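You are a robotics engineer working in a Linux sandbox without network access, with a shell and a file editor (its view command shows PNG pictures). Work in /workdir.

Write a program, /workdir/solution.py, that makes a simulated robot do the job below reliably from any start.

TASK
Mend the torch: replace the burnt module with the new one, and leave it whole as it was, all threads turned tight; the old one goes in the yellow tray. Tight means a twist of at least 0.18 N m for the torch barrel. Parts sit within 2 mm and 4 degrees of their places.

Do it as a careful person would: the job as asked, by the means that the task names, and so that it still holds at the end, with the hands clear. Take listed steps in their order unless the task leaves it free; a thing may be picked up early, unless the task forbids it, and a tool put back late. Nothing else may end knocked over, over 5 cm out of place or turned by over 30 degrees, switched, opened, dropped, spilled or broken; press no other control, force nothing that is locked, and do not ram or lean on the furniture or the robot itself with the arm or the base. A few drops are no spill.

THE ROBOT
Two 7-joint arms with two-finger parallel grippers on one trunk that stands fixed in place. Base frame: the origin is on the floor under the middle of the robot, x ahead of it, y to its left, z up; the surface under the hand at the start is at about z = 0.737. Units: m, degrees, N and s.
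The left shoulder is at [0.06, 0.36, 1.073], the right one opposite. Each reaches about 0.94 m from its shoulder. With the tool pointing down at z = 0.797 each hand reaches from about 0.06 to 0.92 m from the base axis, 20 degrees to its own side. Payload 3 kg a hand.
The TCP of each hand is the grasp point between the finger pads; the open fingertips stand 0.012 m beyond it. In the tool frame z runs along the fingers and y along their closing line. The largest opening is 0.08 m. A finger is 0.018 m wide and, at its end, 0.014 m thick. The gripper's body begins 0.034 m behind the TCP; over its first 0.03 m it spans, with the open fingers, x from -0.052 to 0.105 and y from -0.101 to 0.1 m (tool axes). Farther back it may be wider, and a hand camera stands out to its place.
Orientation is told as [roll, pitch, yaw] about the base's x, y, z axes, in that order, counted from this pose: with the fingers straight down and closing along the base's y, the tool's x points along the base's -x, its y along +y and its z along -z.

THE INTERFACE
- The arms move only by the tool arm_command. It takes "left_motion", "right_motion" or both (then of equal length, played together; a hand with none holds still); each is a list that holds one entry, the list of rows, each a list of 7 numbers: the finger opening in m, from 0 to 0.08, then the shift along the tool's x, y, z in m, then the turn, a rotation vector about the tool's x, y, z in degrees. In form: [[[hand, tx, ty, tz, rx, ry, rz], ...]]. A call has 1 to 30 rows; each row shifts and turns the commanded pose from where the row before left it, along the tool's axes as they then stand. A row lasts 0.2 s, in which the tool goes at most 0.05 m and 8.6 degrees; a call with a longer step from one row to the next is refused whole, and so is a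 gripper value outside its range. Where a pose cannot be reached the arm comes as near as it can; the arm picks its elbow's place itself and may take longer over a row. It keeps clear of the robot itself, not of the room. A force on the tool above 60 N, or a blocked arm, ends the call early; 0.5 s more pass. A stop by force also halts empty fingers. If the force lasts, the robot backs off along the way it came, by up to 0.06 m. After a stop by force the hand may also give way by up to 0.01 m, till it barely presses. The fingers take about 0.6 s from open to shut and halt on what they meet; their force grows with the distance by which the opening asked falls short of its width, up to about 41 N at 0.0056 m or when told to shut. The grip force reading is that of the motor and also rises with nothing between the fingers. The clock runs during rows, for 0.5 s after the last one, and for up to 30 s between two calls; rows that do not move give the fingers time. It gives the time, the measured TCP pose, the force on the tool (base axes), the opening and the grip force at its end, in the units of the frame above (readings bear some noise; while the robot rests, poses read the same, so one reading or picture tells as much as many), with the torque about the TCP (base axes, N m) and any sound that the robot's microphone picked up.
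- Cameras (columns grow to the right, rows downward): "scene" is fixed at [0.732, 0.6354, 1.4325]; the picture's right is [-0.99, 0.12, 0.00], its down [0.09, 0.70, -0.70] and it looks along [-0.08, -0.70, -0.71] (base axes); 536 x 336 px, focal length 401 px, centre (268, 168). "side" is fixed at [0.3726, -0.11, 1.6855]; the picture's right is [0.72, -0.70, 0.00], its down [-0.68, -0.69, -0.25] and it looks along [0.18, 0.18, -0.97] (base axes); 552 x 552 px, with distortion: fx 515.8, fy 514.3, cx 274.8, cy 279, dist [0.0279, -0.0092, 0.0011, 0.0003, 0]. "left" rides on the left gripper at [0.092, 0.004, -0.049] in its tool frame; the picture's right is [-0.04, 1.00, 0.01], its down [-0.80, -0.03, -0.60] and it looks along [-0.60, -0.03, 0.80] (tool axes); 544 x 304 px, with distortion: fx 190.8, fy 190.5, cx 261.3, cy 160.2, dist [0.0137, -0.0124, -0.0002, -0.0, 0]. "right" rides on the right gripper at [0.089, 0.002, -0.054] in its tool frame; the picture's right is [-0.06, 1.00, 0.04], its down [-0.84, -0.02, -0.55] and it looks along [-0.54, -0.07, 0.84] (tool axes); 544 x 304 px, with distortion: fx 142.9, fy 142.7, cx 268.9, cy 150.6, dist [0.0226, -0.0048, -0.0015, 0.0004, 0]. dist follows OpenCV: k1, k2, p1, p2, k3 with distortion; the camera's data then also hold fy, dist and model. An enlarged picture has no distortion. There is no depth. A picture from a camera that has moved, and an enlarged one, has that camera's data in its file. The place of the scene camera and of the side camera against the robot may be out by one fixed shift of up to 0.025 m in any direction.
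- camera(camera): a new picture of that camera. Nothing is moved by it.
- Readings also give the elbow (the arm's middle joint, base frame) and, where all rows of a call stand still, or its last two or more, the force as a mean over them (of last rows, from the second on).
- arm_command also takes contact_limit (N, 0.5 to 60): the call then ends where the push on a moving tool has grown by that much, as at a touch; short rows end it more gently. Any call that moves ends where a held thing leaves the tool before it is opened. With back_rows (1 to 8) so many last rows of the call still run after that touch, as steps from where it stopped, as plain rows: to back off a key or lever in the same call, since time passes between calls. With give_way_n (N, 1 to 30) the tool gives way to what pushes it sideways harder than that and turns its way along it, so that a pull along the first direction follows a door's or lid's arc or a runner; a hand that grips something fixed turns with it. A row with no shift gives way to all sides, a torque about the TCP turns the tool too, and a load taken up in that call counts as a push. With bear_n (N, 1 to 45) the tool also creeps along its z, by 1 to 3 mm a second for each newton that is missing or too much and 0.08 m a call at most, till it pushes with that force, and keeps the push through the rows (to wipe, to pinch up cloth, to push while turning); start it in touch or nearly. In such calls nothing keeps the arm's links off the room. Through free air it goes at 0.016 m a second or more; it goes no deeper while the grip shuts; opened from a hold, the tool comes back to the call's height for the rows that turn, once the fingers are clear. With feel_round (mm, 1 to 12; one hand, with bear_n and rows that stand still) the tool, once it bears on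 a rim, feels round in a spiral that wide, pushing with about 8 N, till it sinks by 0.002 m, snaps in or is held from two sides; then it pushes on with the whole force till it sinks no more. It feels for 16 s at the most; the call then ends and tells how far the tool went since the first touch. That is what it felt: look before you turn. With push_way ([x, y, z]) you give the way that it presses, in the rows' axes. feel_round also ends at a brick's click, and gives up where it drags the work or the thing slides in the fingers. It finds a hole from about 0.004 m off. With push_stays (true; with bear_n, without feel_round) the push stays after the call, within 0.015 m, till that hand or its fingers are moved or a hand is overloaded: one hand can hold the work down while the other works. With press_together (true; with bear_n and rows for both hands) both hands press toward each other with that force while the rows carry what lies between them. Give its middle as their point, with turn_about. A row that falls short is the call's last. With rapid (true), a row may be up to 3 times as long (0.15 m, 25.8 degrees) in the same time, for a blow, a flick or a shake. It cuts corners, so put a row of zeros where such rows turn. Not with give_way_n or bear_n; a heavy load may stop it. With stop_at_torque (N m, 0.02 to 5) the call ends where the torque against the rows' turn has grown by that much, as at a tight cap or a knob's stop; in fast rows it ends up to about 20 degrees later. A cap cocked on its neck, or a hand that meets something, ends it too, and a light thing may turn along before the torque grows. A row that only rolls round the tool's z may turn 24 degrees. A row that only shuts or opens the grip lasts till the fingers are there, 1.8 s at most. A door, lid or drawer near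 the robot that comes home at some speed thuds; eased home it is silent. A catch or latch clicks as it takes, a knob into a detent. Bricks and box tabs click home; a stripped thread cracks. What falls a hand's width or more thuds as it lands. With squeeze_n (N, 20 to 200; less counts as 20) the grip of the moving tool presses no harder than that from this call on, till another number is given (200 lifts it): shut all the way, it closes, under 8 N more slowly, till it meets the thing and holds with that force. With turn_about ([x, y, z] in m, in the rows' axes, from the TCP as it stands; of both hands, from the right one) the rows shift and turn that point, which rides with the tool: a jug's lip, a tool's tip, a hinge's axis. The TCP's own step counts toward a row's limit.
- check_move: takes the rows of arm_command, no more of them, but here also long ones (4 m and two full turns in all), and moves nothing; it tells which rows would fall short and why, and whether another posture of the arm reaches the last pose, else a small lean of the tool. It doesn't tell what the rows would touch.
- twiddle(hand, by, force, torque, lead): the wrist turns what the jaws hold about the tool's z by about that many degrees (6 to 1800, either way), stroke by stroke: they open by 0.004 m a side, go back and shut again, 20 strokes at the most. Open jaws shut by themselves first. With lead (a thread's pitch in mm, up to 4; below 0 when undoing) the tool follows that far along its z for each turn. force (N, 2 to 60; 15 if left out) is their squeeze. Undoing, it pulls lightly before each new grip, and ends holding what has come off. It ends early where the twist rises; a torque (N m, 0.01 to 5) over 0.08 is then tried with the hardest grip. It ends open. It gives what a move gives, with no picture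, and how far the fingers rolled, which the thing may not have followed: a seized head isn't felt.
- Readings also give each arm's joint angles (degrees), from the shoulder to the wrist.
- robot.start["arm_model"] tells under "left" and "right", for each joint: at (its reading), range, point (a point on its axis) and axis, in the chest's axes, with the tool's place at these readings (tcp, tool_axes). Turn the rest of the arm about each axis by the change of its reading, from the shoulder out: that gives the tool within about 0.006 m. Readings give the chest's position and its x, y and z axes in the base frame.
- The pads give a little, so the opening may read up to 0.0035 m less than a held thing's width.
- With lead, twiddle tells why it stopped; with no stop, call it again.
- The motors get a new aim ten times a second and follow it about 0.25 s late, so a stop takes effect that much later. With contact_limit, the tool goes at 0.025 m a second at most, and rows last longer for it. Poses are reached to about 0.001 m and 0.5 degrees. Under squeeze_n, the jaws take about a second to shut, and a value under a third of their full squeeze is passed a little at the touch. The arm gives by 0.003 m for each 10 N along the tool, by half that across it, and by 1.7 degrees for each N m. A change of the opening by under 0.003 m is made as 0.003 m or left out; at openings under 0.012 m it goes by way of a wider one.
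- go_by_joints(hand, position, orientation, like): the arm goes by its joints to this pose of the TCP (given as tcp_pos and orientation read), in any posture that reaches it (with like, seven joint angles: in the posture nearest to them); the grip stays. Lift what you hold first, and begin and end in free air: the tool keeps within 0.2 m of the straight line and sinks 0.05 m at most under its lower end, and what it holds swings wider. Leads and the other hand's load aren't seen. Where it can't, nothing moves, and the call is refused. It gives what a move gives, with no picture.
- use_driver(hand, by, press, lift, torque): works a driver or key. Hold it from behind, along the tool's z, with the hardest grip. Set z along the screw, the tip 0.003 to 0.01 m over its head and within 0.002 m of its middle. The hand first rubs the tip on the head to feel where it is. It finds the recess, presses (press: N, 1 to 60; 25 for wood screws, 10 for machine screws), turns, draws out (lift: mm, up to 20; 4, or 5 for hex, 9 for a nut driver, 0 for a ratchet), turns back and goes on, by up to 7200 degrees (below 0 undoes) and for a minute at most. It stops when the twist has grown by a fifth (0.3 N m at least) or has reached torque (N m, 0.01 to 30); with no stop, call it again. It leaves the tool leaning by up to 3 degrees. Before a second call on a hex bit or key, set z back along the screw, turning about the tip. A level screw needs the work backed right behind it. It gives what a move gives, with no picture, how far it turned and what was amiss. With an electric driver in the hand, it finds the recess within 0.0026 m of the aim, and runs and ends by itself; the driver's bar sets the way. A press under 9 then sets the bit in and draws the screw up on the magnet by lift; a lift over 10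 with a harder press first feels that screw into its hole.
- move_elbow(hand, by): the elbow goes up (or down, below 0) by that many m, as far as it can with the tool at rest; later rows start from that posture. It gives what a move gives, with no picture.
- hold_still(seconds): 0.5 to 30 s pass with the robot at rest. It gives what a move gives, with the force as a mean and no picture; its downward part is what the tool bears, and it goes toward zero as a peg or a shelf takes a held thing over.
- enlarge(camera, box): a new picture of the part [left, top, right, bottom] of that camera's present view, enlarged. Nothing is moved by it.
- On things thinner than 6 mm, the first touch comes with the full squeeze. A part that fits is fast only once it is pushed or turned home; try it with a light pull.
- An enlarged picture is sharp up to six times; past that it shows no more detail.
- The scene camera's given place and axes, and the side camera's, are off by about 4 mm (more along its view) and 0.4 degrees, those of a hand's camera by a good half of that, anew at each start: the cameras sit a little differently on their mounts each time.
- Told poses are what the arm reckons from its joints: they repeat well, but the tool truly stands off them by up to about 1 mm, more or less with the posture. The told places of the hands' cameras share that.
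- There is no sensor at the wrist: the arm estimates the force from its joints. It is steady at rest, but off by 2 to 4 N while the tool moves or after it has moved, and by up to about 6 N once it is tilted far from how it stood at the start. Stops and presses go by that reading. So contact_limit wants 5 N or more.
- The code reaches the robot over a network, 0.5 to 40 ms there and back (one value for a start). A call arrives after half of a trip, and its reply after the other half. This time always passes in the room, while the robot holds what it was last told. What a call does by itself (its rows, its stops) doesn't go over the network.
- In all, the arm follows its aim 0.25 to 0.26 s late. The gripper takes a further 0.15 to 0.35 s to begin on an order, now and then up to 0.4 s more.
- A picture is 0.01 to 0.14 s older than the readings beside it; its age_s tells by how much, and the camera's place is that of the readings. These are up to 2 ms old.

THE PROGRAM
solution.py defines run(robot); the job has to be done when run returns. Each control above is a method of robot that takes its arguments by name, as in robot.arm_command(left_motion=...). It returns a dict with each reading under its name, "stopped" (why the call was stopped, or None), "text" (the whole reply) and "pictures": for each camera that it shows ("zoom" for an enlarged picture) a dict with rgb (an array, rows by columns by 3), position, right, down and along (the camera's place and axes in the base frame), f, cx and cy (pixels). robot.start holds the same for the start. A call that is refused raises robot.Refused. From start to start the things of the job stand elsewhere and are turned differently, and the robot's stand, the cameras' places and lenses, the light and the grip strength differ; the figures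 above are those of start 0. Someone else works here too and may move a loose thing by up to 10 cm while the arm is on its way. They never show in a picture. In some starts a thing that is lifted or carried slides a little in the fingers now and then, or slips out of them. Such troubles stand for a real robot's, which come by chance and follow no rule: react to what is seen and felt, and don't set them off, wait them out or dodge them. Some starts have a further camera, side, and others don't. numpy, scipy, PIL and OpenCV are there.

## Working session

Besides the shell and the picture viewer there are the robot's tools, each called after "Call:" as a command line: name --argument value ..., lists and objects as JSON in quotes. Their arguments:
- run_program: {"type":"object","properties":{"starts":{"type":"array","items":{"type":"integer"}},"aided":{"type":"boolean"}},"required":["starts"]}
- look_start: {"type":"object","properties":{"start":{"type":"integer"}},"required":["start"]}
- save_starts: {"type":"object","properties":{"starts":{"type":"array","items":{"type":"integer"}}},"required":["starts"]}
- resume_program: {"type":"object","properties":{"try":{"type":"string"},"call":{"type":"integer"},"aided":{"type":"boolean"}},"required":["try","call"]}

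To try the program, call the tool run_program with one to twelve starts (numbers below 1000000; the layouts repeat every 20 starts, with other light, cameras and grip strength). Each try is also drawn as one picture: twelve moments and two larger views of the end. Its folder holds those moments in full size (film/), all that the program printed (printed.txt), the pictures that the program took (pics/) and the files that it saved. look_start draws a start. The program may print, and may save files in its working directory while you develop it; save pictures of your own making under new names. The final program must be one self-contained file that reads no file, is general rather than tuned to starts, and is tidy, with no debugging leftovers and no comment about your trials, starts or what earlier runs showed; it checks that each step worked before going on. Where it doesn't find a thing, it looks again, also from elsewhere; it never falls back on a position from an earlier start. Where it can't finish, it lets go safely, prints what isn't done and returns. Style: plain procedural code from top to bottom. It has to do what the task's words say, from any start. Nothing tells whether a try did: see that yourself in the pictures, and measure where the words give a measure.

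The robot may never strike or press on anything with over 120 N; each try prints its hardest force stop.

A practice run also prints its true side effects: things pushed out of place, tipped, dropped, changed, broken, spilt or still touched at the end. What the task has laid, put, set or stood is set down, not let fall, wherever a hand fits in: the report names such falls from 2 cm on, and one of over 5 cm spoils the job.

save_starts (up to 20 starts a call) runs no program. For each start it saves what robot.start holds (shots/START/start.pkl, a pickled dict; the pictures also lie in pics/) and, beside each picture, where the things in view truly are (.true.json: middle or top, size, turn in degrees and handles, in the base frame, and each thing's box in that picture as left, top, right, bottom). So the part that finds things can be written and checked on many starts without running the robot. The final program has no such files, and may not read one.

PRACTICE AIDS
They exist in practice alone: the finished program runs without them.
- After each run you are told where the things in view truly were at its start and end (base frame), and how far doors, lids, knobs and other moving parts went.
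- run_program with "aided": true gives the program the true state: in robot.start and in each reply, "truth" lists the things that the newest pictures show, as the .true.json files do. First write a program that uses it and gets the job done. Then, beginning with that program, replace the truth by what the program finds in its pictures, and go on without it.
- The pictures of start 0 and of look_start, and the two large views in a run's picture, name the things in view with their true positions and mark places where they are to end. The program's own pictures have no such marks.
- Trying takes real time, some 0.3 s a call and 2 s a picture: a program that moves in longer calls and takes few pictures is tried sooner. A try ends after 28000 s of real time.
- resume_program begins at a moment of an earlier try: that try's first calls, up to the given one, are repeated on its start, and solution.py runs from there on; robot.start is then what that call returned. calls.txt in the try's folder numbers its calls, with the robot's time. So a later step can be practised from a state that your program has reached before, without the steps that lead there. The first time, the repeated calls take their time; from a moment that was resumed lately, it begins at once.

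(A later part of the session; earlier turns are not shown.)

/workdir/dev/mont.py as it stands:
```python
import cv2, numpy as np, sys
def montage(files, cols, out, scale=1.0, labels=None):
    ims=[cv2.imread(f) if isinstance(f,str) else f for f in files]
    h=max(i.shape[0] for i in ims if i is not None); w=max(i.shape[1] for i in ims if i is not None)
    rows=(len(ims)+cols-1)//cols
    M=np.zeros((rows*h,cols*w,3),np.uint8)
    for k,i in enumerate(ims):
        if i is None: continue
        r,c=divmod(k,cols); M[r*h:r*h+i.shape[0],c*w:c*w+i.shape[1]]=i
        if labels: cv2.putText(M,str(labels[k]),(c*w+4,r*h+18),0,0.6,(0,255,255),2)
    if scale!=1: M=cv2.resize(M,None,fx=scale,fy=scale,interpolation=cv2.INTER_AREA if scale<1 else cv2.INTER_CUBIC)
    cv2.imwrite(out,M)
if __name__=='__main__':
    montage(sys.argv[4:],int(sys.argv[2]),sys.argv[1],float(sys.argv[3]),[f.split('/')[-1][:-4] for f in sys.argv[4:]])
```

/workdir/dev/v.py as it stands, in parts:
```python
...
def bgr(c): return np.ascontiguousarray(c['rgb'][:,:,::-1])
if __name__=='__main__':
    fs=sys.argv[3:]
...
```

```bash
cd /workdir
cat > dev/vis.py <<'E'
import cv2
import numpy as np
from scipy import ndimage
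from scipy.spatial.transform import Rotation

UP = np.array([0.0, 0.0, 1.0])

# The parts are solids of revolution, in mm from their middles, before scaling.
# A ring is (radius, height, where it shows, what it shows): it shows on the
# side "s", from the top "t" or from the foot "f", as an edge or as a colour.
# A wall is (radius, lower height, upper height), a dome (radius, height).
SHAPES = {
    "barrel": dict(radius=28.0, foot=-30.5, top=30.5, walls=[(27.0, -29, 19), (28.0, 21, 29)], rings=[
        (27.0, -30.5, "sf", "edge"), (23.5, -30.5, "f", "edge"), (28.0, 20.5, "s", "edge"),
        (28.0, 29.5, "s", "edge"), (27.0, 30.5, "st", "edge"), (17.5, 30.5, "t", "edge"),
        (27.0, -20, "s", "dark"), (27.0, 5, "s", "dark"), (25.0, -30.5, "f", "dark"),
        (28.0, 25, "s", "copper"), (22.0, 30.5, "t", "copper")]),
    "reflector": dict(radius=21.0, foot=-14.0, top=14.0, walls=[(21.0, -13, 13)], rings=[
        (21.0, -14.0, "sf", "edge"), (21.0, 14.0, "s", "edge"),
        (21.0, -7, "s", "grey"), (21.0, 7, "s", "grey")]),
    "lens": dict(radius=21.0, foot=-9.0, top=9.0, walls=[(21.0, -2, 2)], rings=[
        (21.0, -3.5, "sf", "edge"), (21.0, 3.5, "st", "edge"), (21.0, 0, "s", "green")]),
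    "new module": dict(radius=14.5, foot=-14.0, top=10.0, walls=[(14.5, -13, 9)], dome=(4.0, 10.0), rings=[
        (14.5, -14.0, "sf", "edge"), (14.0, 10.0, "st", "edge"), (11.5, 10.0, "t", "edge"),
        (8.0, 10.0, "t", "pale"), (1.5, 12.0, "t", "yellow")]),
}
SHAPES["optics"] = dict(radius=21.0, foot=-14.0, top=26.0, walls=[(21.0, -13, 20)], rings=[
        (21.0, -14.0, "sf", "edge"), (21.0, 14.0, "s", "edge"), (21.0, 21.0, "st", "edge")])
W = dict(scale=1.0, mount_error=np.zeros(6))


def unit(v):
    return v / (np.linalg.norm(v, axis=-1, keepdims=True) + 1e-12)


def turn(vector):
    return cv2.Rodrigues(np.asarray(vector, float))[0]


def frame(view, error=None):
    """The camera's place and its axes as rows, with the mount's error taken out."""
    error = W["mount_error"] if error is None else error
    axes = np.array([view["right"], view["down"], view["along"]])
    return view["position"] + error[:3] @ axes, turn(error[3:]) @ axes


def project(view, points, error=None):
    eye, axes = frame(view, error)
    d = (points - eye) @ axes.T
    return d[..., :2] / np.maximum(d[..., 2:], 0.01) * view["f"] + [view["cx"], view["cy"]]


def outline(kind, axis, sight, scale, gap):
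    """Points of a part that show from the end of `sight`, about `gap` mm apart.

    Gives their offsets from the part's middle, the edge's way at each, and what each shows."""
    shape = SHAPES[kind]
    sight = sight * 1000 / scale
    height = sight @ axis
    e1 = unit(sight - height * axis + 1e-6)
    e2 = np.cross(axis, e1)
    out, far = sight @ e1, np.linalg.norm(sight)
    points, ways, shows = [], [], []
    for r, h, where, what in shape["rings"]:
        a = np.linspace(0, 2 * np.pi, max(6, int(6.3 * r / gap / (1 if what == "edge" else 2))), endpoint=False)
        end = ("t" in where and height - h > 0.15 * far) or ("f" in where and h - height > 0.15 * far)
        a = a[end | (("s" in where) & (out * np.cos(a) - r > 0.12 * far))][:, None]
        points.append(r * (np.cos(a) * e1 + np.sin(a) * e2) + h * axis)
        ways.append(np.cos(a) * e2 - np.sin(a) * e1)
        shows += [what] * len(a)
    for r, low, high in shape["walls"]:
        if out > 1.3 * r:
            h = np.linspace(low, high, 1 + int((high - low) * out / far / gap))[:, None]
            for sign in (-1, 1):
                points.append(r * (r / out * e1 + sign * np.sqrt(1 - (r / out) ** 2) * e2) + h * axis)
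                ways.append(np.tile(axis, (len(h), 1)))
                shows += ["edge"] * len(h)
    if "dome" in shape and height > shape["top"]:
        r, h = shape["dome"]
        e3 = np.cross(unit(sight - h * axis), e2)
        a = np.linspace(0.15, np.pi - 0.15, 7)[:, None]
        points.append(r * (np.cos(a) * e2 + np.sin(a) * e3) + h * axis)
        ways.append(np.cos(a) * e3 - np.sin(a) * e2)
        shows += ["edge"] * len(a)
    return np.vstack(points) * scale / 1000, np.vstack(ways), np.array(shows)


def nearest_edges(view, uv, along, reach):
    """For each point, the offset in pixels across its edge to the best edge in the picture, and its strength."""
    if "smooth" not in view:
        view["smooth"] = cv2.GaussianBlur(np.sqrt(view["rgb"].astype(np.float32) + 20) * 24, (0, 0), 0.8)
    across = along[:, ::-1] * [1, -1]
    steps = np.arange(-np.ceil(reach) - 2, np.ceil(reach) + 2.1, 0.5)
    grid = (uv[:, None] + steps[:, None] * across[:, None]).astype(np.float32)
    line = sum(cv2.remap(view["smooth"], grid + np.float32(k * along[:, None]), None, cv2.INTER_LINEAR,
                         borderMode=cv2.BORDER_REPLICATE) for k in (-3, -1.5, 0, 1.5, 3)) / 5
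    slope = np.linalg.norm(line[:, 2:] - line[:, :-2], axis=2)
    before, here, after = slope[:, :-2], slope[:, 1:-1], slope[:, 2:]
    steps = steps[2:-2]
    merit = here / (here + 8) * np.exp(-0.5 * (steps / reach) ** 2) * ((here >= before) & (here > after))
    at = (np.arange(len(uv)), merit.argmax(1))
    shift = 0.25 * (after[at] - before[at]) / np.maximum(2 * here[at] - before[at] - after[at], 1e-6)
    inside = np.all((uv > 3) & (uv < np.array(view["rgb"].shape[1::-1]) - 4), axis=1)
    return across, steps[at[1]] + np.clip(shift, -0.25, 0.25), here[at] * (merit[at] > 0), inside


def refine(kind, views, centre, axis, loose, reaches=(2.0, 1.4, 1.0, 0.7, 0.5, 0.4)):
    """Fits a part's edges to the pictures.

    `loose` tells how far each unknown may be off: place (3, m), lean (rad), scale,
    the mount's place (m) and the mount's turn (rad)."""
    sigma = np.array([*loose[:3], loose[3], loose[3], loose[4], *[loose[5]] * 3, *[loose[6]] * 3])
    free = np.flatnonzero(sigma)
    e1 = unit(np.cross(axis, [0.36, 0.48, 0.8]))
    e2 = np.cross(axis, e1)

    def unpack(x):
        return centre + x[:3], turn(x[3] * e1 + x[4] * e2), W["scale"] + x[5], W["mount_error"] + x[6:]

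    def misses(x, matches):
        middle, lean, scale, error = unpack(x)
        return np.concatenate([np.sum((project(view, middle + scale * local @ lean.T, error) - uv) * across, 1) / px
                               for view, local, uv, across, px in matches])

    x = np.zeros(12)
    for reach in reaches:
        middle, lean, scale, error = unpack(x)
        matches, strength, seen = [], [], []
        for view in views:
            sight = frame(view, error)[0] - middle
            px = view["f"] / np.linalg.norm(sight) / 1000
            offsets, ways, shows = outline(kind, lean @ axis, sight, scale, 1.5)
            offsets, ways = offsets[shows == "edge"], ways[shows == "edge"]
            uv = project(view, middle + offsets, error)
            along = unit(project(view, middle + offsets + 1e-4 * ways, error) - uv)
            across, shift, strong, inside = nearest_edges(view, uv, along, max(1.0, reach * px))
            matches.append((view, offsets @ lean / scale, uv + shift[:, None] * across, across, px))
            strength.append(strong * inside)
            seen.append(inside)
        strength, seen = np.concatenate(strength), np.concatenate(seen)
        trust = strength ** 2 / (strength ** 2 + 9)
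        miss = misses(x, matches)
        slopes = np.array([(misses(x + 1e-5 * np.eye(12)[k], matches) - miss) / 1e-5 * sigma[k] for k in free]).T
        step = np.zeros(len(free))
        for _ in range(4):
            weight = trust / (1 + ((miss + slopes @ step) / (0.4 * reach)) ** 2) ** 2 / 0.5 ** 2
            step = -np.linalg.solve(slopes.T * weight @ slopes + np.eye(len(free)),
                                    slopes.T * weight @ miss + x[free] / sigma[free])
        x[free] += step * sigma[free]
    middle, lean, scale, error = unpack(x)
    miss = misses(x, matches)
    support = np.sum(trust * np.exp(-0.5 * (miss / 0.25) ** 2)) / max(seen.sum(), 0.7 * len(seen))
    return dict(centre=middle, axis=lean @ axis, support=support, scale=scale, mount_error=error)
E
cat > dev/data.py <<'E'
import sys,glob,pickle,numpy as np,cv2
sys.path.insert(0,'/workdir/dev')
from mont import montage
np.set_printoptions(precision=2,suppress=True,linewidth=170)
def load(f): return pickle.load(open(f,'rb'))
RUNS=[f'/workdir/runs/012_start{i}' for i in (20,21,22,24,27,28,29,30,31,33)]
NAME={'barrel':'torch barrel','optics':'torch reflector','reflector':'torch reflector','lens':'torch lens','new module':'new module','burnt module':'burnt module'}
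def tc(v,kind): return np.array(v['truth'][NAME[kind]]['centre'])
def draw(V,v,kind,c,axis,zoom=1,crop=None,im=None):
    im=cv2.resize(np.ascontiguousarray(v['rgb'][:,:,::-1]),None,fx=zoom,fy=zoom,interpolation=cv2.INTER_CUBIC) if im is None else im
    o,w,s=V.outline(kind,axis,V.frame(v)[0]-c,V.W['scale'],2.0)[:3]
    for p,k in zip((V.project(v,c+o)+.5)*zoom-.5,s): cv2.circle(im,(int(p[0]*16),int(p[1]*16)),14,(0,0,255) if k=='edge' else (255,255,0),-1,cv2.LINE_AA,4)
    if crop:
        u=(V.project(v,c)*zoom); im=cv2.getRectSubPix(im,crop,(float(u[0]),float(u[1])))
    return im
def hough(V,items,R,H):
    acc=np.zeros((len(H),len(R))); n=0*acc; a=np.linspace(0,2*np.pi,72,endpoint=False)
    for v,c,axis,s,err in items:
        V.W['mount_error']=err; g=cv2.GaussianBlur(np.sqrt(v['rgb'].astype(np.float32)+20)*24,(0,0),.7); gx=cv2.Sobel(g,-1,1,0)/8; gy=cv2.Sobel(g,-1,0,1)/8
        e1=V.unit(np.cross(axis,[.36,.48,.8])); e2=np.cross(axis,e1); rad=np.cos(a)[:,None]*e1+np.sin(a)[:,None]*e2
        P=c+(R[None,:,None,None]*rad+H[:,None,None,None]*axis)*s/1000; uv=V.project(v,P); t=V.unit(V.project(v,P+1e-4*np.cross(axis,rad))-uv)
        m=uv.reshape(len(H),-1,2).astype(np.float32); X=cv2.remap(gx,m,None,1).reshape(*uv.shape[:3],3); Y=cv2.remap(gy,m,None,1).reshape(*uv.shape[:3],3)
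        e=np.maximum(0,np.linalg.norm(X*t[...,1:]-Y*t[...,:1],axis=-1)-6*np.linalg.norm(X*t[...,:1]+Y*t[...,1:],axis=-1)); acc+=(e/(e+15)).mean(-1)
    return acc/len(items)
def showh(acc,R,H,z=5):
    im=cv2.applyColorMap(np.uint8(255*(acc/acc.max())**.8)[::-1],cv2.COLORMAP_TURBO); im=cv2.resize(im,None,fx=z,fy=z,interpolation=cv2.INTER_CUBIC)
    from scipy import ndimage
    pk=np.argwhere((acc==ndimage.maximum_filter(acc,5))&(acc>0.25*acc.max()))
    print(sorted([(round(float(R[j]),2),round(float(H[i]),2),round(float(acc[i,j]),2)) for i,j in pk],key=lambda t:-t[2])[:16])
    return im
E
cat > dev/t1.py <<'E'
from data import *
import vis as V,time
items=[];ims=[]
for d in RUNS:
    vs=[load(f'{d}/c{k}.pkl') for k in range(4)]; c=tc(vs[0],'barrel'); s0=vs[0]['truth']['torch barrel']['size'][0]/.056
    V.W.update(scale=s0,mount_error=np.zeros(6)); t=time.time()
    f=V.refine('barrel',vs,c,V.UP,[.01,.01,.01,.003,.05,.003,.005],(4,3,3,2,2,1.4,1,.7,.5,.4,.4))
    print(d[-2:],(f['centre']-c)*1000,f['axis'][:2]*57,round(f['scale']/s0,3),round(f['support'],2),f['mount_error']*[1e3,1e3,1e3,57,57,57],round(time.time()-t,2))
    V.W.update(scale=f['scale'],mount_error=f['mount_error'])
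    items+=[(v,f['centre'],f['axis'],f['scale'],f['mount_error']) for v in vs]
    if len(ims)<2: ims.append(draw(V,vs[2],'barrel',f['centre'],f['axis'],2.5,(700,800)))
R=np.arange(15,31,.2);H=np.arange(-33,33,.2)
ims.append(showh(hough(V,items[::2],R,H),R,H,2.4))
montage(ims,3,'/workdir/dev/m.png')
E
cd dev && python3 t1.py
```

```text
20 [-0.22 -0.4  -3.59] [ 0.1  -0.15] 1.047 0.48 [ 1.51 -3.37  2.49  0.62  0.01  0.25] 0.1
21 [ 0.33  0.4  -1.84] [ 0.09 -0.02] 0.998 0.47 [-0.09 -1.88 -1.47  0.47 -0.04 -0.06] 0.1
22 [ 0.42  1.26 -0.71] [-0.07 -0.04] 1.019 0.45 [ 0.98 -3.69  0.08  0.14 -0.19 -0.1 ] 0.1
24 [0.64 0.39 1.51] [0.04 0.  ] 0.976 0.52 [ 0.47 -0.07  0.71  0.24 -0.02 -0.05] 0.11
27 [ 0.13  1.21 -1.  ] [ 0.03 -0.08] 1.015 0.52 [ 0.76 -5.05  1.86  0.53  0.36  0.17] 0.11
28 [ 0.33 -0.19 -1.65] [ 0.17 -0.12] 1.019 0.46 [ 0.91 -3.99 -0.43  0.59  0.1   0.08] 0.11
29 [-0.31 -0.03  1.22] [-0.05 -0.09] 1.006 0.44 [ 1.17 -3.4  -0.96  0.48 -0.04 -0.17] 0.11
30 [-0.89  0.23 -2.59] [ 0.13 -0.09] 1.018 0.54 [-0.01 -3.55  5.15  0.54 -0.37 -0.1 ] 0.11
31 [-0.62 -0.21 -0.71] [0.14 0.03] 1.005 0.52 [-1.98 -1.19  0.34  0.54 -0.22 -0.18] 0.11
33 [-0.01 -0.57 -3.54] [0.17 0.04] 1.015 0.55 [-0.16 -3.7  -0.46  0.64  0.01 -0.02] 0.11
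[(27.0, 30.4, 0.4), (18.0, 30.2, 0.37), (17.4, 27.6, 0.36), (27.0, 19.6, 0.14), (28.0, 21.6, 0.14), (30.2, 25.2, 0.14), (24.2, 15.2, 0.12), (18.0, 18.4, 0.11), (20.6, 21.8, 0.11), (21.8, 23.4, 0.11)]
```

View /workdir/dev/m.png

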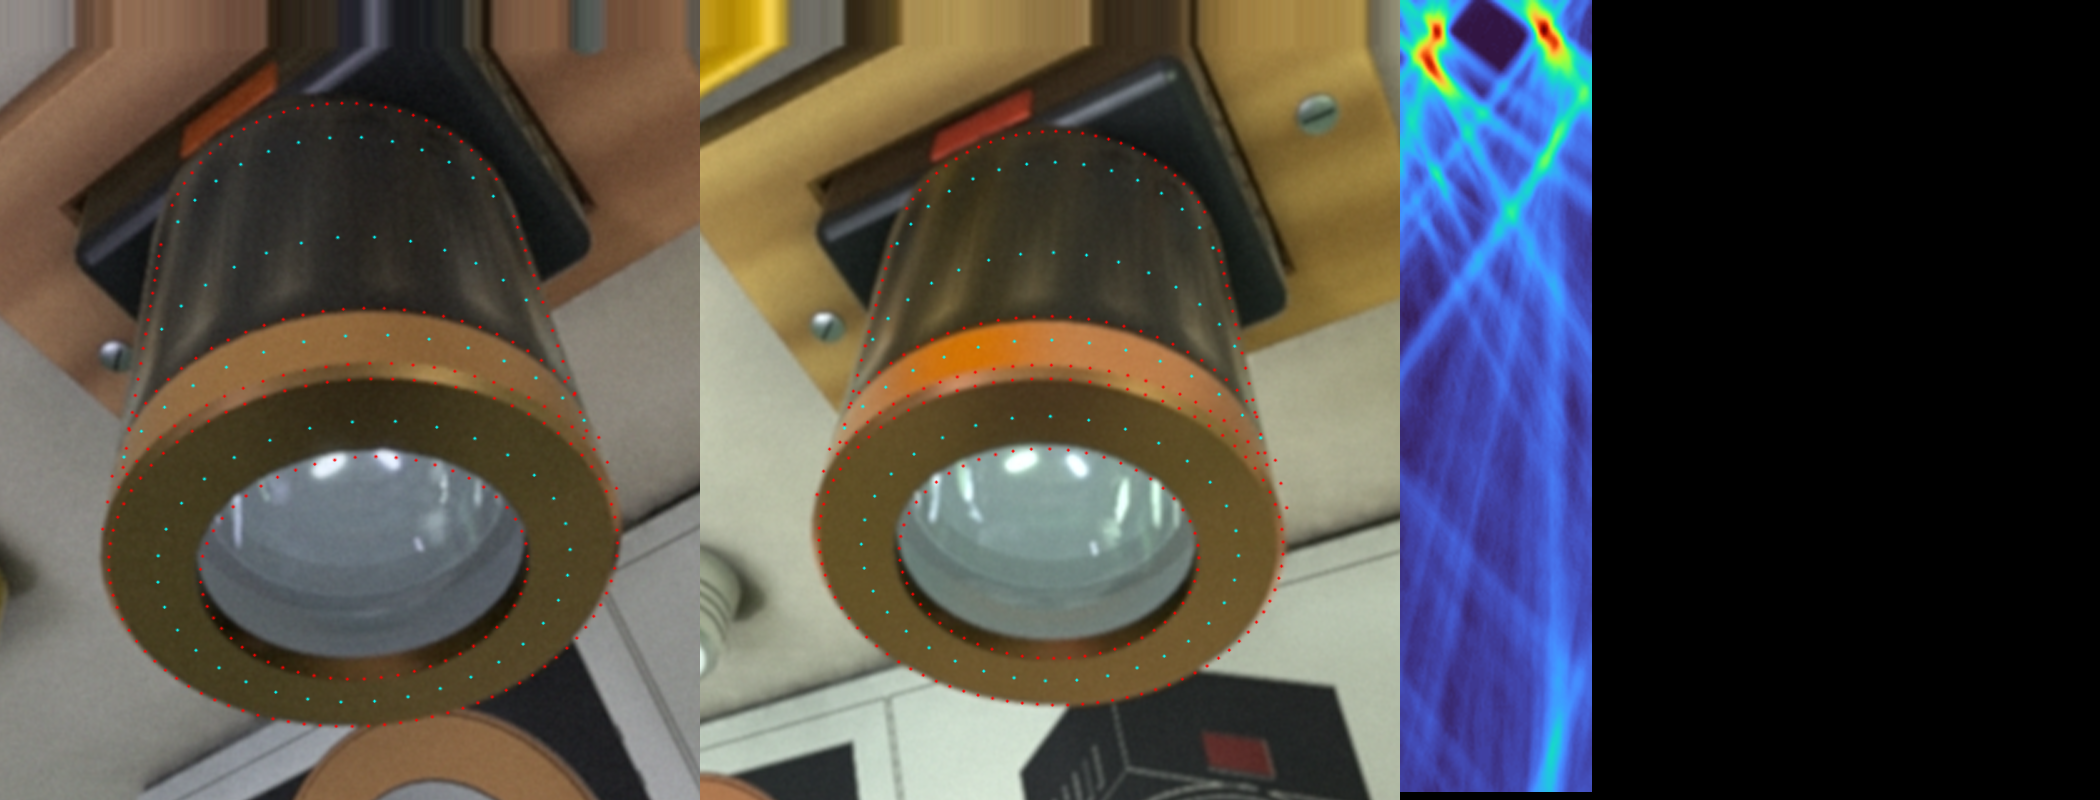

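```bash
cd /workdir/dev && cat > learn.py <<'E'
from data import *
import vis as V
from scipy import sparse
from scipy.sparse.linalg import spsolve
def geo(kind):
    sh=V.SHAPES[kind]; return [x for r in sh['rings'] if r[3]=='edge' for x in r[:2]]+[w[0] for w in sh['walls']]+list(sh.get('dome',()))
def setgeo(kind,g):
    sh=V.SHAPES[kind]; g=[float(x) for x in g]
    sh['rings']=[(g.pop(0),g.pop(0),*r[2:]) if r[3]=='edge' else r for r in sh['rings']]; sh['walls']=[(g.pop(0),*w[1:]) for w in sh['walls']]
    if 'dome' in sh: sh['dome']=tuple(g)
def bundle(kind,groups,cal,fix=(),free_cal=False,reaches=(1.5,1.2,1,.8,.6,.5,.4,.35,.3,.3),prior=1.0):
    g0=np.array(geo(kind)); g=g0.copy(); ng=len(g); keys=sorted({k for k,_,_,_ in groups}); P=[[c.copy(),a.copy()] for _,_,c,a in groups]
    for reach in reaches:
        n=ng+7*len(keys)+5*len(groups); A=np.zeros((n,n)); b=np.zeros(n); sup=[]; stat=np.zeros((ng,2))
        for gi,(k,vs,c0,a0) in enumerate(groups):
            c,a=P[gi]; s,err=cal[k]; e1=V.unit(np.cross(a,[.36,.48,.8])); e2=np.cross(a,e1); ci=ng+7*keys.index(k); pi=ng+7*len(keys)+5*gi
            idx=np.r_[0:ng,ci:ci+7,pi:pi+5]
            for v in vs:
                sight=V.frame(v,err)[0]-c; px=v['f']/np.linalg.norm(sight)/1000; setgeo(kind,g)
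                o,w,sh=V.outline(kind,a,sight,s,1.5)[:3]; m=sh=='edge'; o=o[m]; w=w[m]; uv=V.project(v,c+o,err); al=V.unit(V.project(v,c+o+1e-4*w,err)-uv)
                ac,shift,st,ins=V.nearest_edges(v,uv,al,max(1,reach*px)); r=-shift/px; J=[]
                d=lambda Q,e=err:((V.project(v,Q,e)-uv)*ac).sum(1)/px/1e-6
                for j in range(ng):
                    setgeo(kind,g+1e-6*np.eye(ng)[j]); o2,_,s2=V.outline(kind,a,sight,s,1.5)[:3]; J.append(d(c+o2[m]) if len(o2)==len(m) else 0*r)
                J.append(d(c+o*(1+1e-6/s))); J+=[d(c+o,err+1e-6*np.eye(6)[j]) for j in range(6)]; J+=[d(c+o+1e-6*np.eye(3)[j]) for j in range(3)]; J+=[d(c+o+1e-6*np.cross(e,o)) for e in(e1,e2)]
                J=np.array(J).T; tr=st**2/(st**2+9)*ins; wt=tr/(1+(r/(.4*reach))**2)**2/.3**2
                A[np.ix_(idx,idx)]+=J.T*wt@J; b[idx]+=J.T*wt@r; q=tr*np.exp(-.5*(r/.25)**2); sup.append(q.sum()/ins.sum())
                for j in range(ng): u=(abs(J[:,j])>1e-3)&ins; stat[j]+=q[u].sum(),u.sum()
            lean=np.cross(a0,a); res=np.r_[c-c0,lean@e1,lean@e2]; sg=np.array([.0008]*3+[.01 if abs(a0[2])>.9 else .1]*2); A[pi:pi+5,pi:pi+5]+=np.diag(sg**-2); b[pi:pi+5]+=res/sg**2
        for i,k in enumerate(keys):
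            ci=ng+7*i; sg=np.array([1,.003,.003,.003,.005,.005,.005]) if free_cal else np.full(7,1e-7); A[ci:ci+7,ci:ci+7]+=np.diag(sg**-2)
            if free_cal: b[ci+1:ci+7]+=cal[k][1]/sg[1:]**2
        sg=np.full(ng,prior); sg[list(fix)]=1e-4; A[:ng,:ng]+=np.diag(sg**-2); b[:ng]+=(g-g0)/sg**2
        x=-np.linalg.solve(A,b); g+=x[:ng]
        for i,k in enumerate(keys): ci=ng+7*i; cal[k]=(cal[k][0]+x[ci],cal[k][1]+x[ci+1:ci+7])
        for gi in range(len(groups)):
            pi=ng+7*len(keys)+5*gi; a=P[gi][1]; e1=V.unit(np.cross(a,[.36,.48,.8])); e2=np.cross(a,e1); P[gi]=[P[gi][0]+x[pi:pi+3],V.turn(x[pi+3]*e1+x[pi+4]*e2)@a]
    setgeo(kind,g); print(kind,'support',np.percentile(sup,[0,10,50,90])); print(g); print(stat[:,0]/(stat[:,1]+1e-9))
    E=np.array([p[0]-gr[2] for p,gr in zip(P,groups)])*1000; print('err mean',E.mean(0),'sd',E.std(0))
    return P
def groups_of(kind,pats,runs=RUNS):
    G=[]
    for d in runs:
        for p in pats:
            vs=[load(f) for f in sorted(glob.glob(f'{d}/{p}.pkl'))]
            if vs and not(d.endswith('24') and p[:2].isdigit() and 28<=int(p[:2])<=31): G.append((d,vs,tc(vs[0],kind),V.UP))
    return G
if __name__=='__main__':
    V.SHAPES['barrel'].update(walls=[(27.8,-29,29)],rings=[(27.5,-30.5,'sf','edge'),(28,21.5,'s','edge'),(28,29.5,'s','edge'),(27,30.5,'st','edge'),(18,30.5,'t','edge')])
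    cal={}; G=groups_of('barrel',['c?','04_*','05_*','06_*','3?_see_barrel'],[r for r in RUNS if r[-2:]!='29'])+groups_of('barrel',['c?','04_*','05_*','06_*'],[RUNS[6]])
    for d,vs,c,a in G:
        if len(vs)==4:
            V.W.update(scale=vs[0]['truth']['torch barrel']['size'][0]/.056,mount_error=np.zeros(6))
            f=V.refine('barrel',vs,c,V.UP,[.001,.001,.001,.003,.01,.003,.005],(4,3,3,2,2,1.4,1,.7,.5,.4,.4)); cal[d]=(f['scale'],f['mount_error'])
    bundle('barrel',G,cal,fix=[4],free_cal=True)
    for d in RUNS: print(d[-2:],round(cal[d][0]*56,2),load(d+'/01_before.pkl')['width'],cal[d][1]*[1e3,1e3,1e3,57,57,57])
    pickle.dump(cal,open('cal.pkl','wb'))
E
python3 learn.py
```

```text
barrel support [0.24 0.32 0.77 0.9 ]
[ 27.98 -31.04  27.93  21.03  28.    29.51  27.    30.56  17.95  30.49  28.  ]
[0.75 0.75 0.71 0.71 0.73 0.73 0.65 0.65 0.67 0.67 0.66]
err mean [-0.01  0.08 -0.01] sd [0.41 0.44 0.63]
20 58.34 0.0575 [ 1.32 -0.95  5.58  0.18 -0.25  0.22]
21 56.88 0.0566 [-0.2   0.34 -4.57 -0.09 -0.05  0.09]
22 57.74 0.0574 [ 0.96 -4.18  0.97  0.01 -0.14 -0.01]
24 52.04 0.0518 [ 0.8  -0.86 -2.57  0.19  0.06  0.  ]
27 58.68 0.058 [ 2.06 -3.05  2.02  0.17  0.88 -0.76]
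28 55.2 0.0545 [ 1.87 -2.51 -0.17  0.13  0.49  0.03]
29 60.18 0.0589 [ 1.13 -3.26 -1.48  0.01 -0.08  0.01]
30 58.09 0.0585 [ 0.97 -0.96  6.77  0.07  0.01 -0.74]
31 60.52 0.0602 [-0.14 -0.21 -2.27  0.13  0.45 -0.16]
33 59.81 0.0592 [-0.85 -0.91 -1.33 -0.03 -0.22  0.6 ]
```

```bash
cd /workdir/dev && sed -i "s/V.SHAPES\['barrel'\].update(.*/V.SHAPES['barrel'].update(walls=[(28,-29,29)],rings=[(28,-30.75,'sf','edge'),(28,21.25,'s','edge'),(28,29.75,'s','edge'),(27,30.75,'st','edge'),(18,30.75,'t','edge')])/" learn.py && python3 learn.py && cat > t2.py <<'E'
from data import *
import vis as V
cal=load('cal.pkl'); ims=[]
for d,f,k in [(RUNS[2],'20_see_new','new module'),(RUNS[2],'22_lift','new module'),(RUNS[2],'17_low','new module'),(RUNS[2],'12_left','optics'),(RUNS[3],'28_lift','reflector'),(RUNS[3],'28_lift','lens')]:
    v=load(f'{d}/{f}.pkl'); V.W.update(scale=cal[d][0],mount_error=cal[d][1]); c=tc(v,k if 'low' not in f else 'burnt module')
    z=10/(v['f']/np.linalg.norm(c-v['position'])/1000)*(1.2 if 'mod' in k else .85)
    ims.append(draw(V,v,k,c,V.UP,z,(520,560)))
montage(ims,3,'m.png')
E
python3 t2.py
```

```text
barrel support [0.26 0.48 0.81 0.91]
[ 28.02 -31.3   27.99  20.72  28.    29.06  27.01  30.13  17.94  30.09  28.03]
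[0.79 0.79 0.83 0.83 0.8  0.8  0.74 0.74 0.76 0.76 0.69]
err mean [-0.02  0.1  -0.03] sd [0.41 0.5  0.54]
20 58.64 0.0575 [ 1.32 -1.11  5.    0.17 -0.24  0.2 ]
21 57.03 0.0566 [-0.28  0.02 -4.74 -0.02 -0.07  0.12]
22 57.81 0.0574 [ 1.12 -4.23  0.87  0.   -0.09 -0.  ]
24 52.18 0.0518 [ 0.77 -1.15 -2.71  0.24  0.05  0.03]
27 58.78 0.058 [ 1.88 -3.33  1.97  0.2   0.82 -0.58]
28 55.21 0.0545 [ 1.86 -2.68 -0.14  0.18  0.49 -0.  ]
29 60.49 0.0589 [ 1.11 -3.7  -1.94  0.08 -0.04  0.09]
30 58.27 0.0585 [ 0.97 -1.15  6.43  0.09  0.01 -0.72]
31 60.64 0.0602 [-0.07 -0.05 -2.8   0.04  0.46 -0.18]
33 60.18 0.0592 [-0.81 -1.29 -2.11  0.01 -0.18  0.62]
```

View /workdir/dev/m.png

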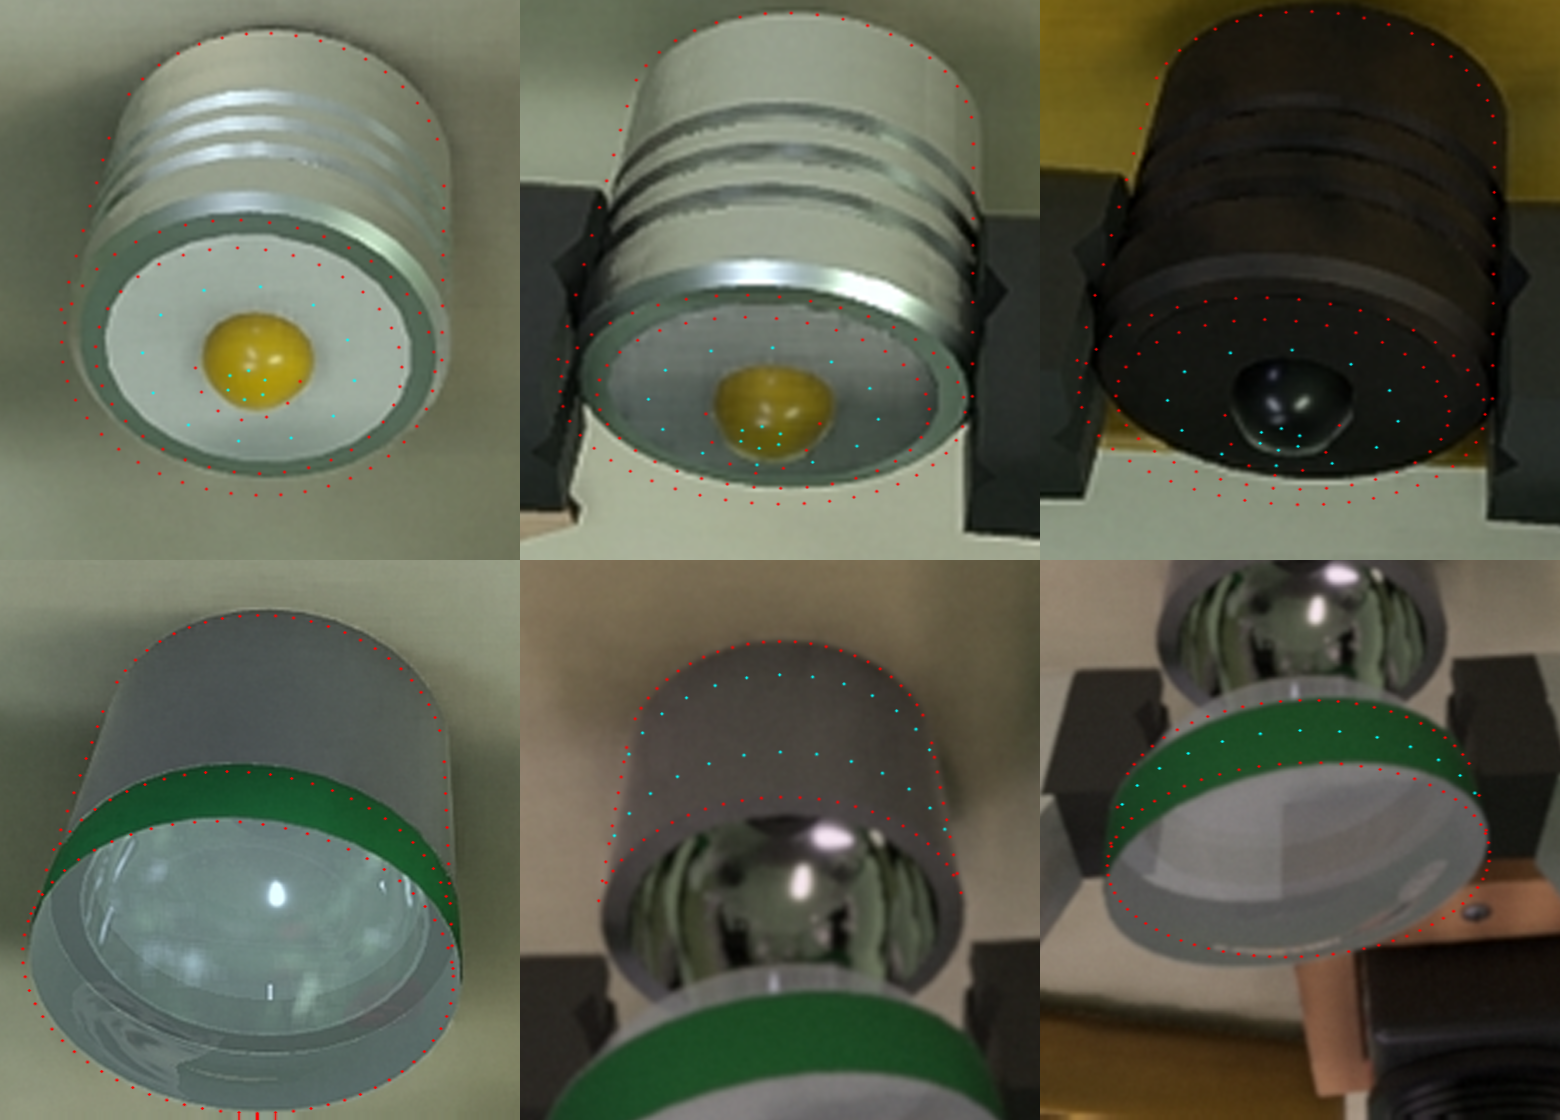

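```bash
cd /workdir/dev && python3 - <<'E'
import re
s=open('vis.py').read()
i=s.index('    "barrel": dict'); j=s.index('    "reflector"')
s=s[:i]+'''    "barrel": dict(radius=28.0, foot=-30.7, top=30.7, walls=[(28.0, -29, 29)], rings=[
        (28.0, -30.7, "sf", "edge"), (24.0, -30.7, "f", "edge"), (28.0, 21.3, "s", "edge"),
        (28.0, 29.65, "s", "edge"), (27.0, 30.7, "st", "edge"), (17.95, 30.7, "t", "edge"),
        (28.0, -20, "s", "dark"), (28.0, 5, "s", "dark"), (26.0, -30.7, "f", "dark"),
        (28.0, 25, "s", "copper"), (22.5, 30.7, "t", "copper")]),
'''+s[j:]
open('vis.py','w').write(s)
E
cat > t3.py <<'E'
from data import *
import vis as V
cal=load('cal.pkl')
for d in RUNS:
    vs=[load(f'{d}/c{k}.pkl') for k in range(4)]; c=tc(vs[0],'barrel')
    V.W.update(scale=cal[d][0],mount_error=cal[d][1])
    fs=[V.refine('barrel',[v],c,V.UP,[.003,.003,.003,.02,0,0,0]) for v in vs]
    print(d[-2:],*[f"{(f['centre']-c)*1000} {f['support']:.2f} {v['age_s']}|" for f,v in zip(fs,vs)])
    V.W.update(scale=1,mount_error=np.zeros(6)); V.W['scale']=cal[d][0]
    f=V.refine('barrel',vs,c,V.UP,[.01,.01,.01,.003,.05,.003,.005],(4,3,3,2,2,1.4,1,.7,.5,.4,.4))
    print('   ',(f['centre']-c)*1000,f['axis'][:2]*57,round(f['scale']*56,2),round(f['support'],2),f['mount_error']*[1e3,1e3,1e3,57,57,57])
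E
python3 t3.py
```

```text
20 [-0.3  -0.49 -1.36] 0.78 0.044| [-0.08 -0.57 -1.53] 0.81 0.034| [-0.16 -0.37 -1.67] 0.77 0.039| [-0.08 -0.49 -1.65] 0.81 0.028|
    [-0.08 -0.47 -2.5 ] [ 0.   -0.05] 59.55 0.77 [ 1.26 -1.71  3.42  0.21 -0.24  0.15]
21 [ 0.43  0.45 -0.06] 0.75 0.045| [ 0.59  0.45 -0.52] 0.77 0.038| [ 0.25  0.21 -0.37] 0.74 0.037| [ 0.83  0.25 -0.59] 0.80 0.045|
    [ 0.68  0.31 -0.23] [-0.09 -0.04] 56.8 0.71 [-0.28  0.13 -4.33  0.02 -0.05  0.24]
22 [-0.11  0.91 -0.47] 0.87 0.043| [ 0.1   0.9  -0.77] 0.88 0.019| [ 0.06  1.52 -0.74] 0.88 0.039| [ 0.47  1.11 -1.68] 0.51 0.049|
    [0.61 1.27 0.37] [0.1  0.03] 56.57 0.71 [ 0.21 -2.65  3.5  -0.15 -0.31  0.19]
24 [ 0.81  0.61 -0.32] 0.73 0.044| [0.7  0.44 0.  ] 0.81 0.033| [ 0.88  0.58 -0.3 ] 0.74 0.045| [ 0.69  0.19 -0.51] 0.81 0.025|
    [0.76 0.51 0.65] [-0.04 -0.1 ] 51.62 0.75 [ 0.88 -0.29 -1.97  0.1   0.14  0.13]
27 [0.41 0.93 0.26] 0.86 0.027| [0.66 0.9  0.26] 0.89 0.022| [0.06 1.21 0.18] 0.88 0.04| [0.37 0.9  0.43] 0.88 0.049|
    [0.36 0.98 0.99] [-0.01 -0.15] 58.44 0.67 [ 1.34 -2.83  2.36  0.1   0.66 -0.26]
28 [ 0.58 -0.1  -1.09] 0.79 0.037| [ 0.79 -0.25 -1.33] 0.78 0.051| [ 0.19  0.13 -0.79] 0.75 0.045| [ 0.6  -0.2  -1.19] 0.78 0.049|
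    [ 0.65 -0.19 -1.36] [ 0.02 -0.04] 55.36 0.73 [ 1.79 -2.83 -0.39  0.21  0.45 -0.02]
29 [-0.22 -0.01 -0.17] 0.85 0.084| [ 0.31  0.03 -0.89] 0.87 0.098| [-0.06  0.78 -0.95] 0.90 0.078| [ 0.11 -0.05 -0.2 ] 0.91 0.101|
    [-0.09 -0.22 -0.52] [0.09 0.1 ] 60.17 0.64 [ 1.08 -3.61 -0.8   0.09 -0.03  0.12]
30 [-0.63  0.12 -0.51] 0.89 0.046| [-0.59  0.14 -0.45] 0.88 0.035| [-0.49  0.38 -0.59] 0.92 0.033| [-0.68  0.29 -0.41] 0.88 0.022|
    [-0.63  0.25 -0.71] [-0.04 -0.1 ] 58.56 0.83 [ 0.91 -1.27  5.88  0.07 -0.01 -0.56]
31 [-0.54 -0.18  0.05] 0.82 0.048| [-0.4  -0.17 -0.14] 0.84 0.046| [-0.54  0.28 -0.06] 0.87 0.044| [-0.61 -0.03  0.15] 0.84 0.048|
    [-0.49 -0.16  0.1 ] [0.06 0.02] 60.51 0.72 [-0.19  0.1  -2.55  0.02  0.41 -0.21]
33 [ 0.16 -0.45 -1.55] 0.89 0.04| [ 0.35 -0.62 -1.94] 0.89 0.053| [ 0.18 -0.54 -1.82] 0.89 0.055| [ 0.27 -0.56 -1.63] 0.92 0.035|
    [ 0.25 -0.64 -2.31] [0.05 0.07] 60.65 0.86 [-0.75 -1.76 -2.9   0.06 -0.17  0.5 ]
```

```bash
cd /workdir/dev && cat > t4.py <<'E'
from learn import *
cal=load('cal.pkl')
def single(G): return [(d,[v],tc(v,K),a) for d,vs,c,a in G for v in vs]
K='barrel'; G=single(groups_of(K,['c?','04_*','05_*','06_*']))
bundle(K,G,cal,fix=[2,3,6,9],free_cal=True)
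for d in RUNS: print(d[-2:],round(cal[d][0]*56,2),load(d+'/01_before.pkl')['width'],cal[d][1]*[1e3,1e3,1e3,57,57,57])
pickle.dump(cal,open('cal.pkl','wb'))
K='optics'; G=single(groups_of(K,['07_*','08_*','09_*','10_*','11_*','12_*','26_see*','27_*','28_*','29_*','30_*','31_left']))
P=bundle(K,G,cal)
K='new module'; V.SHAPES[K].update(dome=(4.3,9.3),walls=[(14.5,-13,7)],rings=[(14.5,-13.4,'sf','edge'),(14.5,7.3,'s','edge'),(13.3,8.6,'st','edge'),(11.3,8.8,'t','edge'),(4.2,8.8,'s','edge')])
G=single(groups_of(K,['20_*','21_*','22_*','23_*','24_*','25_left']))
P=bundle(K,G,cal)
R=np.arange(2,17,.1);H=np.arange(-16,15,.1)
cv2.imwrite('m.png',showh(hough(V,[(g[1][0],*p,*cal[g[0]]) for g,p in zip(G,P)][::2],R,H),R,H,2.5))
E
python3 t4.py
```

```text
barrel support [0.3  0.38 0.81 0.9 ]
[ 28.01 -30.74  24.   -30.7   27.97  21.25  28.    29.63  27.    30.7   17.97  30.63  28.03]
[0.79 0.79 0.   0.   0.79 0.79 0.8  0.8  0.73 0.73 0.72 0.72 0.71]
err mean [0.05 0.06 0.01] sd [0.38 0.37 0.34]
20 58.21 0.0575 [ 1.99 -0.64  4.96  0.26 -0.08  0.06]
21 56.5 0.0566 [-0.12  0.27 -3.7  -0.02  0.03 -0.04]
22 57.49 0.0574 [ 1.05 -3.97  1.31  0.1   0.18  0.17]
24 51.7 0.0518 [ 0.46 -0.5  -1.8  -0.04  0.07 -0.03]
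27 58.98 0.058 [-0.07 -3.04  1.4   0.01  0.27  0.09]
28 54.57 0.0545 [ 0.86 -2.01  0.55  0.11  0.15  0.08]
29 60.04 0.0589 [ 1.13 -2.97 -1.39  0.06 -0.06  0.  ]
30 58.47 0.0585 [ 0.38 -0.69  5.74  0.07 -0.24 -0.17]
31 60.85 0.0602 [-0.77 -0.07 -3.28  0.15  0.14  0.04]
33 58.94 0.0592 [ 0.15 -0.71 -0.23  0.16 -0.01  0.03]
optics support [0.39 0.65 0.79 0.88]
[ 21.01 -14.5   20.93  13.81  21.04  21.48  21.13]
[0.87 0.87 0.81 0.81 0.73 0.73 0.71]
err mean [ 0.04  0.02 -0.  ] sd [0.42 0.41 0.41]
new module support [0.28 0.3  0.7  0.9 ]
[ 14.48 -13.89  14.54   8.02  13.52   9.1   11.55   9.29   4.05   9.29  14.58   4.06   9.26]
[0.6  0.6  0.58 0.58 0.65 0.65 0.61 0.61 0.57 0.57 0.59 0.59 0.59]
err mean [0.08 0.03 0.02] sd [0.35 0.27 0.4 ]
[(11.6, 9.4, 0.3), (13.5, 9.2, 0.29), (12.3, 10.2, 0.22), (14.6, -13.5, 0.19), (14.6, 8.0, 0.16), (12.8, 8.4, 0.16), (4.2, 9.4, 0.16), (3.3, 11.6, 0.1), (2.7, 12.8, 0.1), (13.3, 2.2, 0.09), (10.1, 7.0, 0.09), (10.6, 7.4, 0.09), (13.6, -0.9, 0.08), (14.2, 3.2, 0.08), (13.7, 7.1, 0.08), (7.6, 12.8, 0.08)]
```

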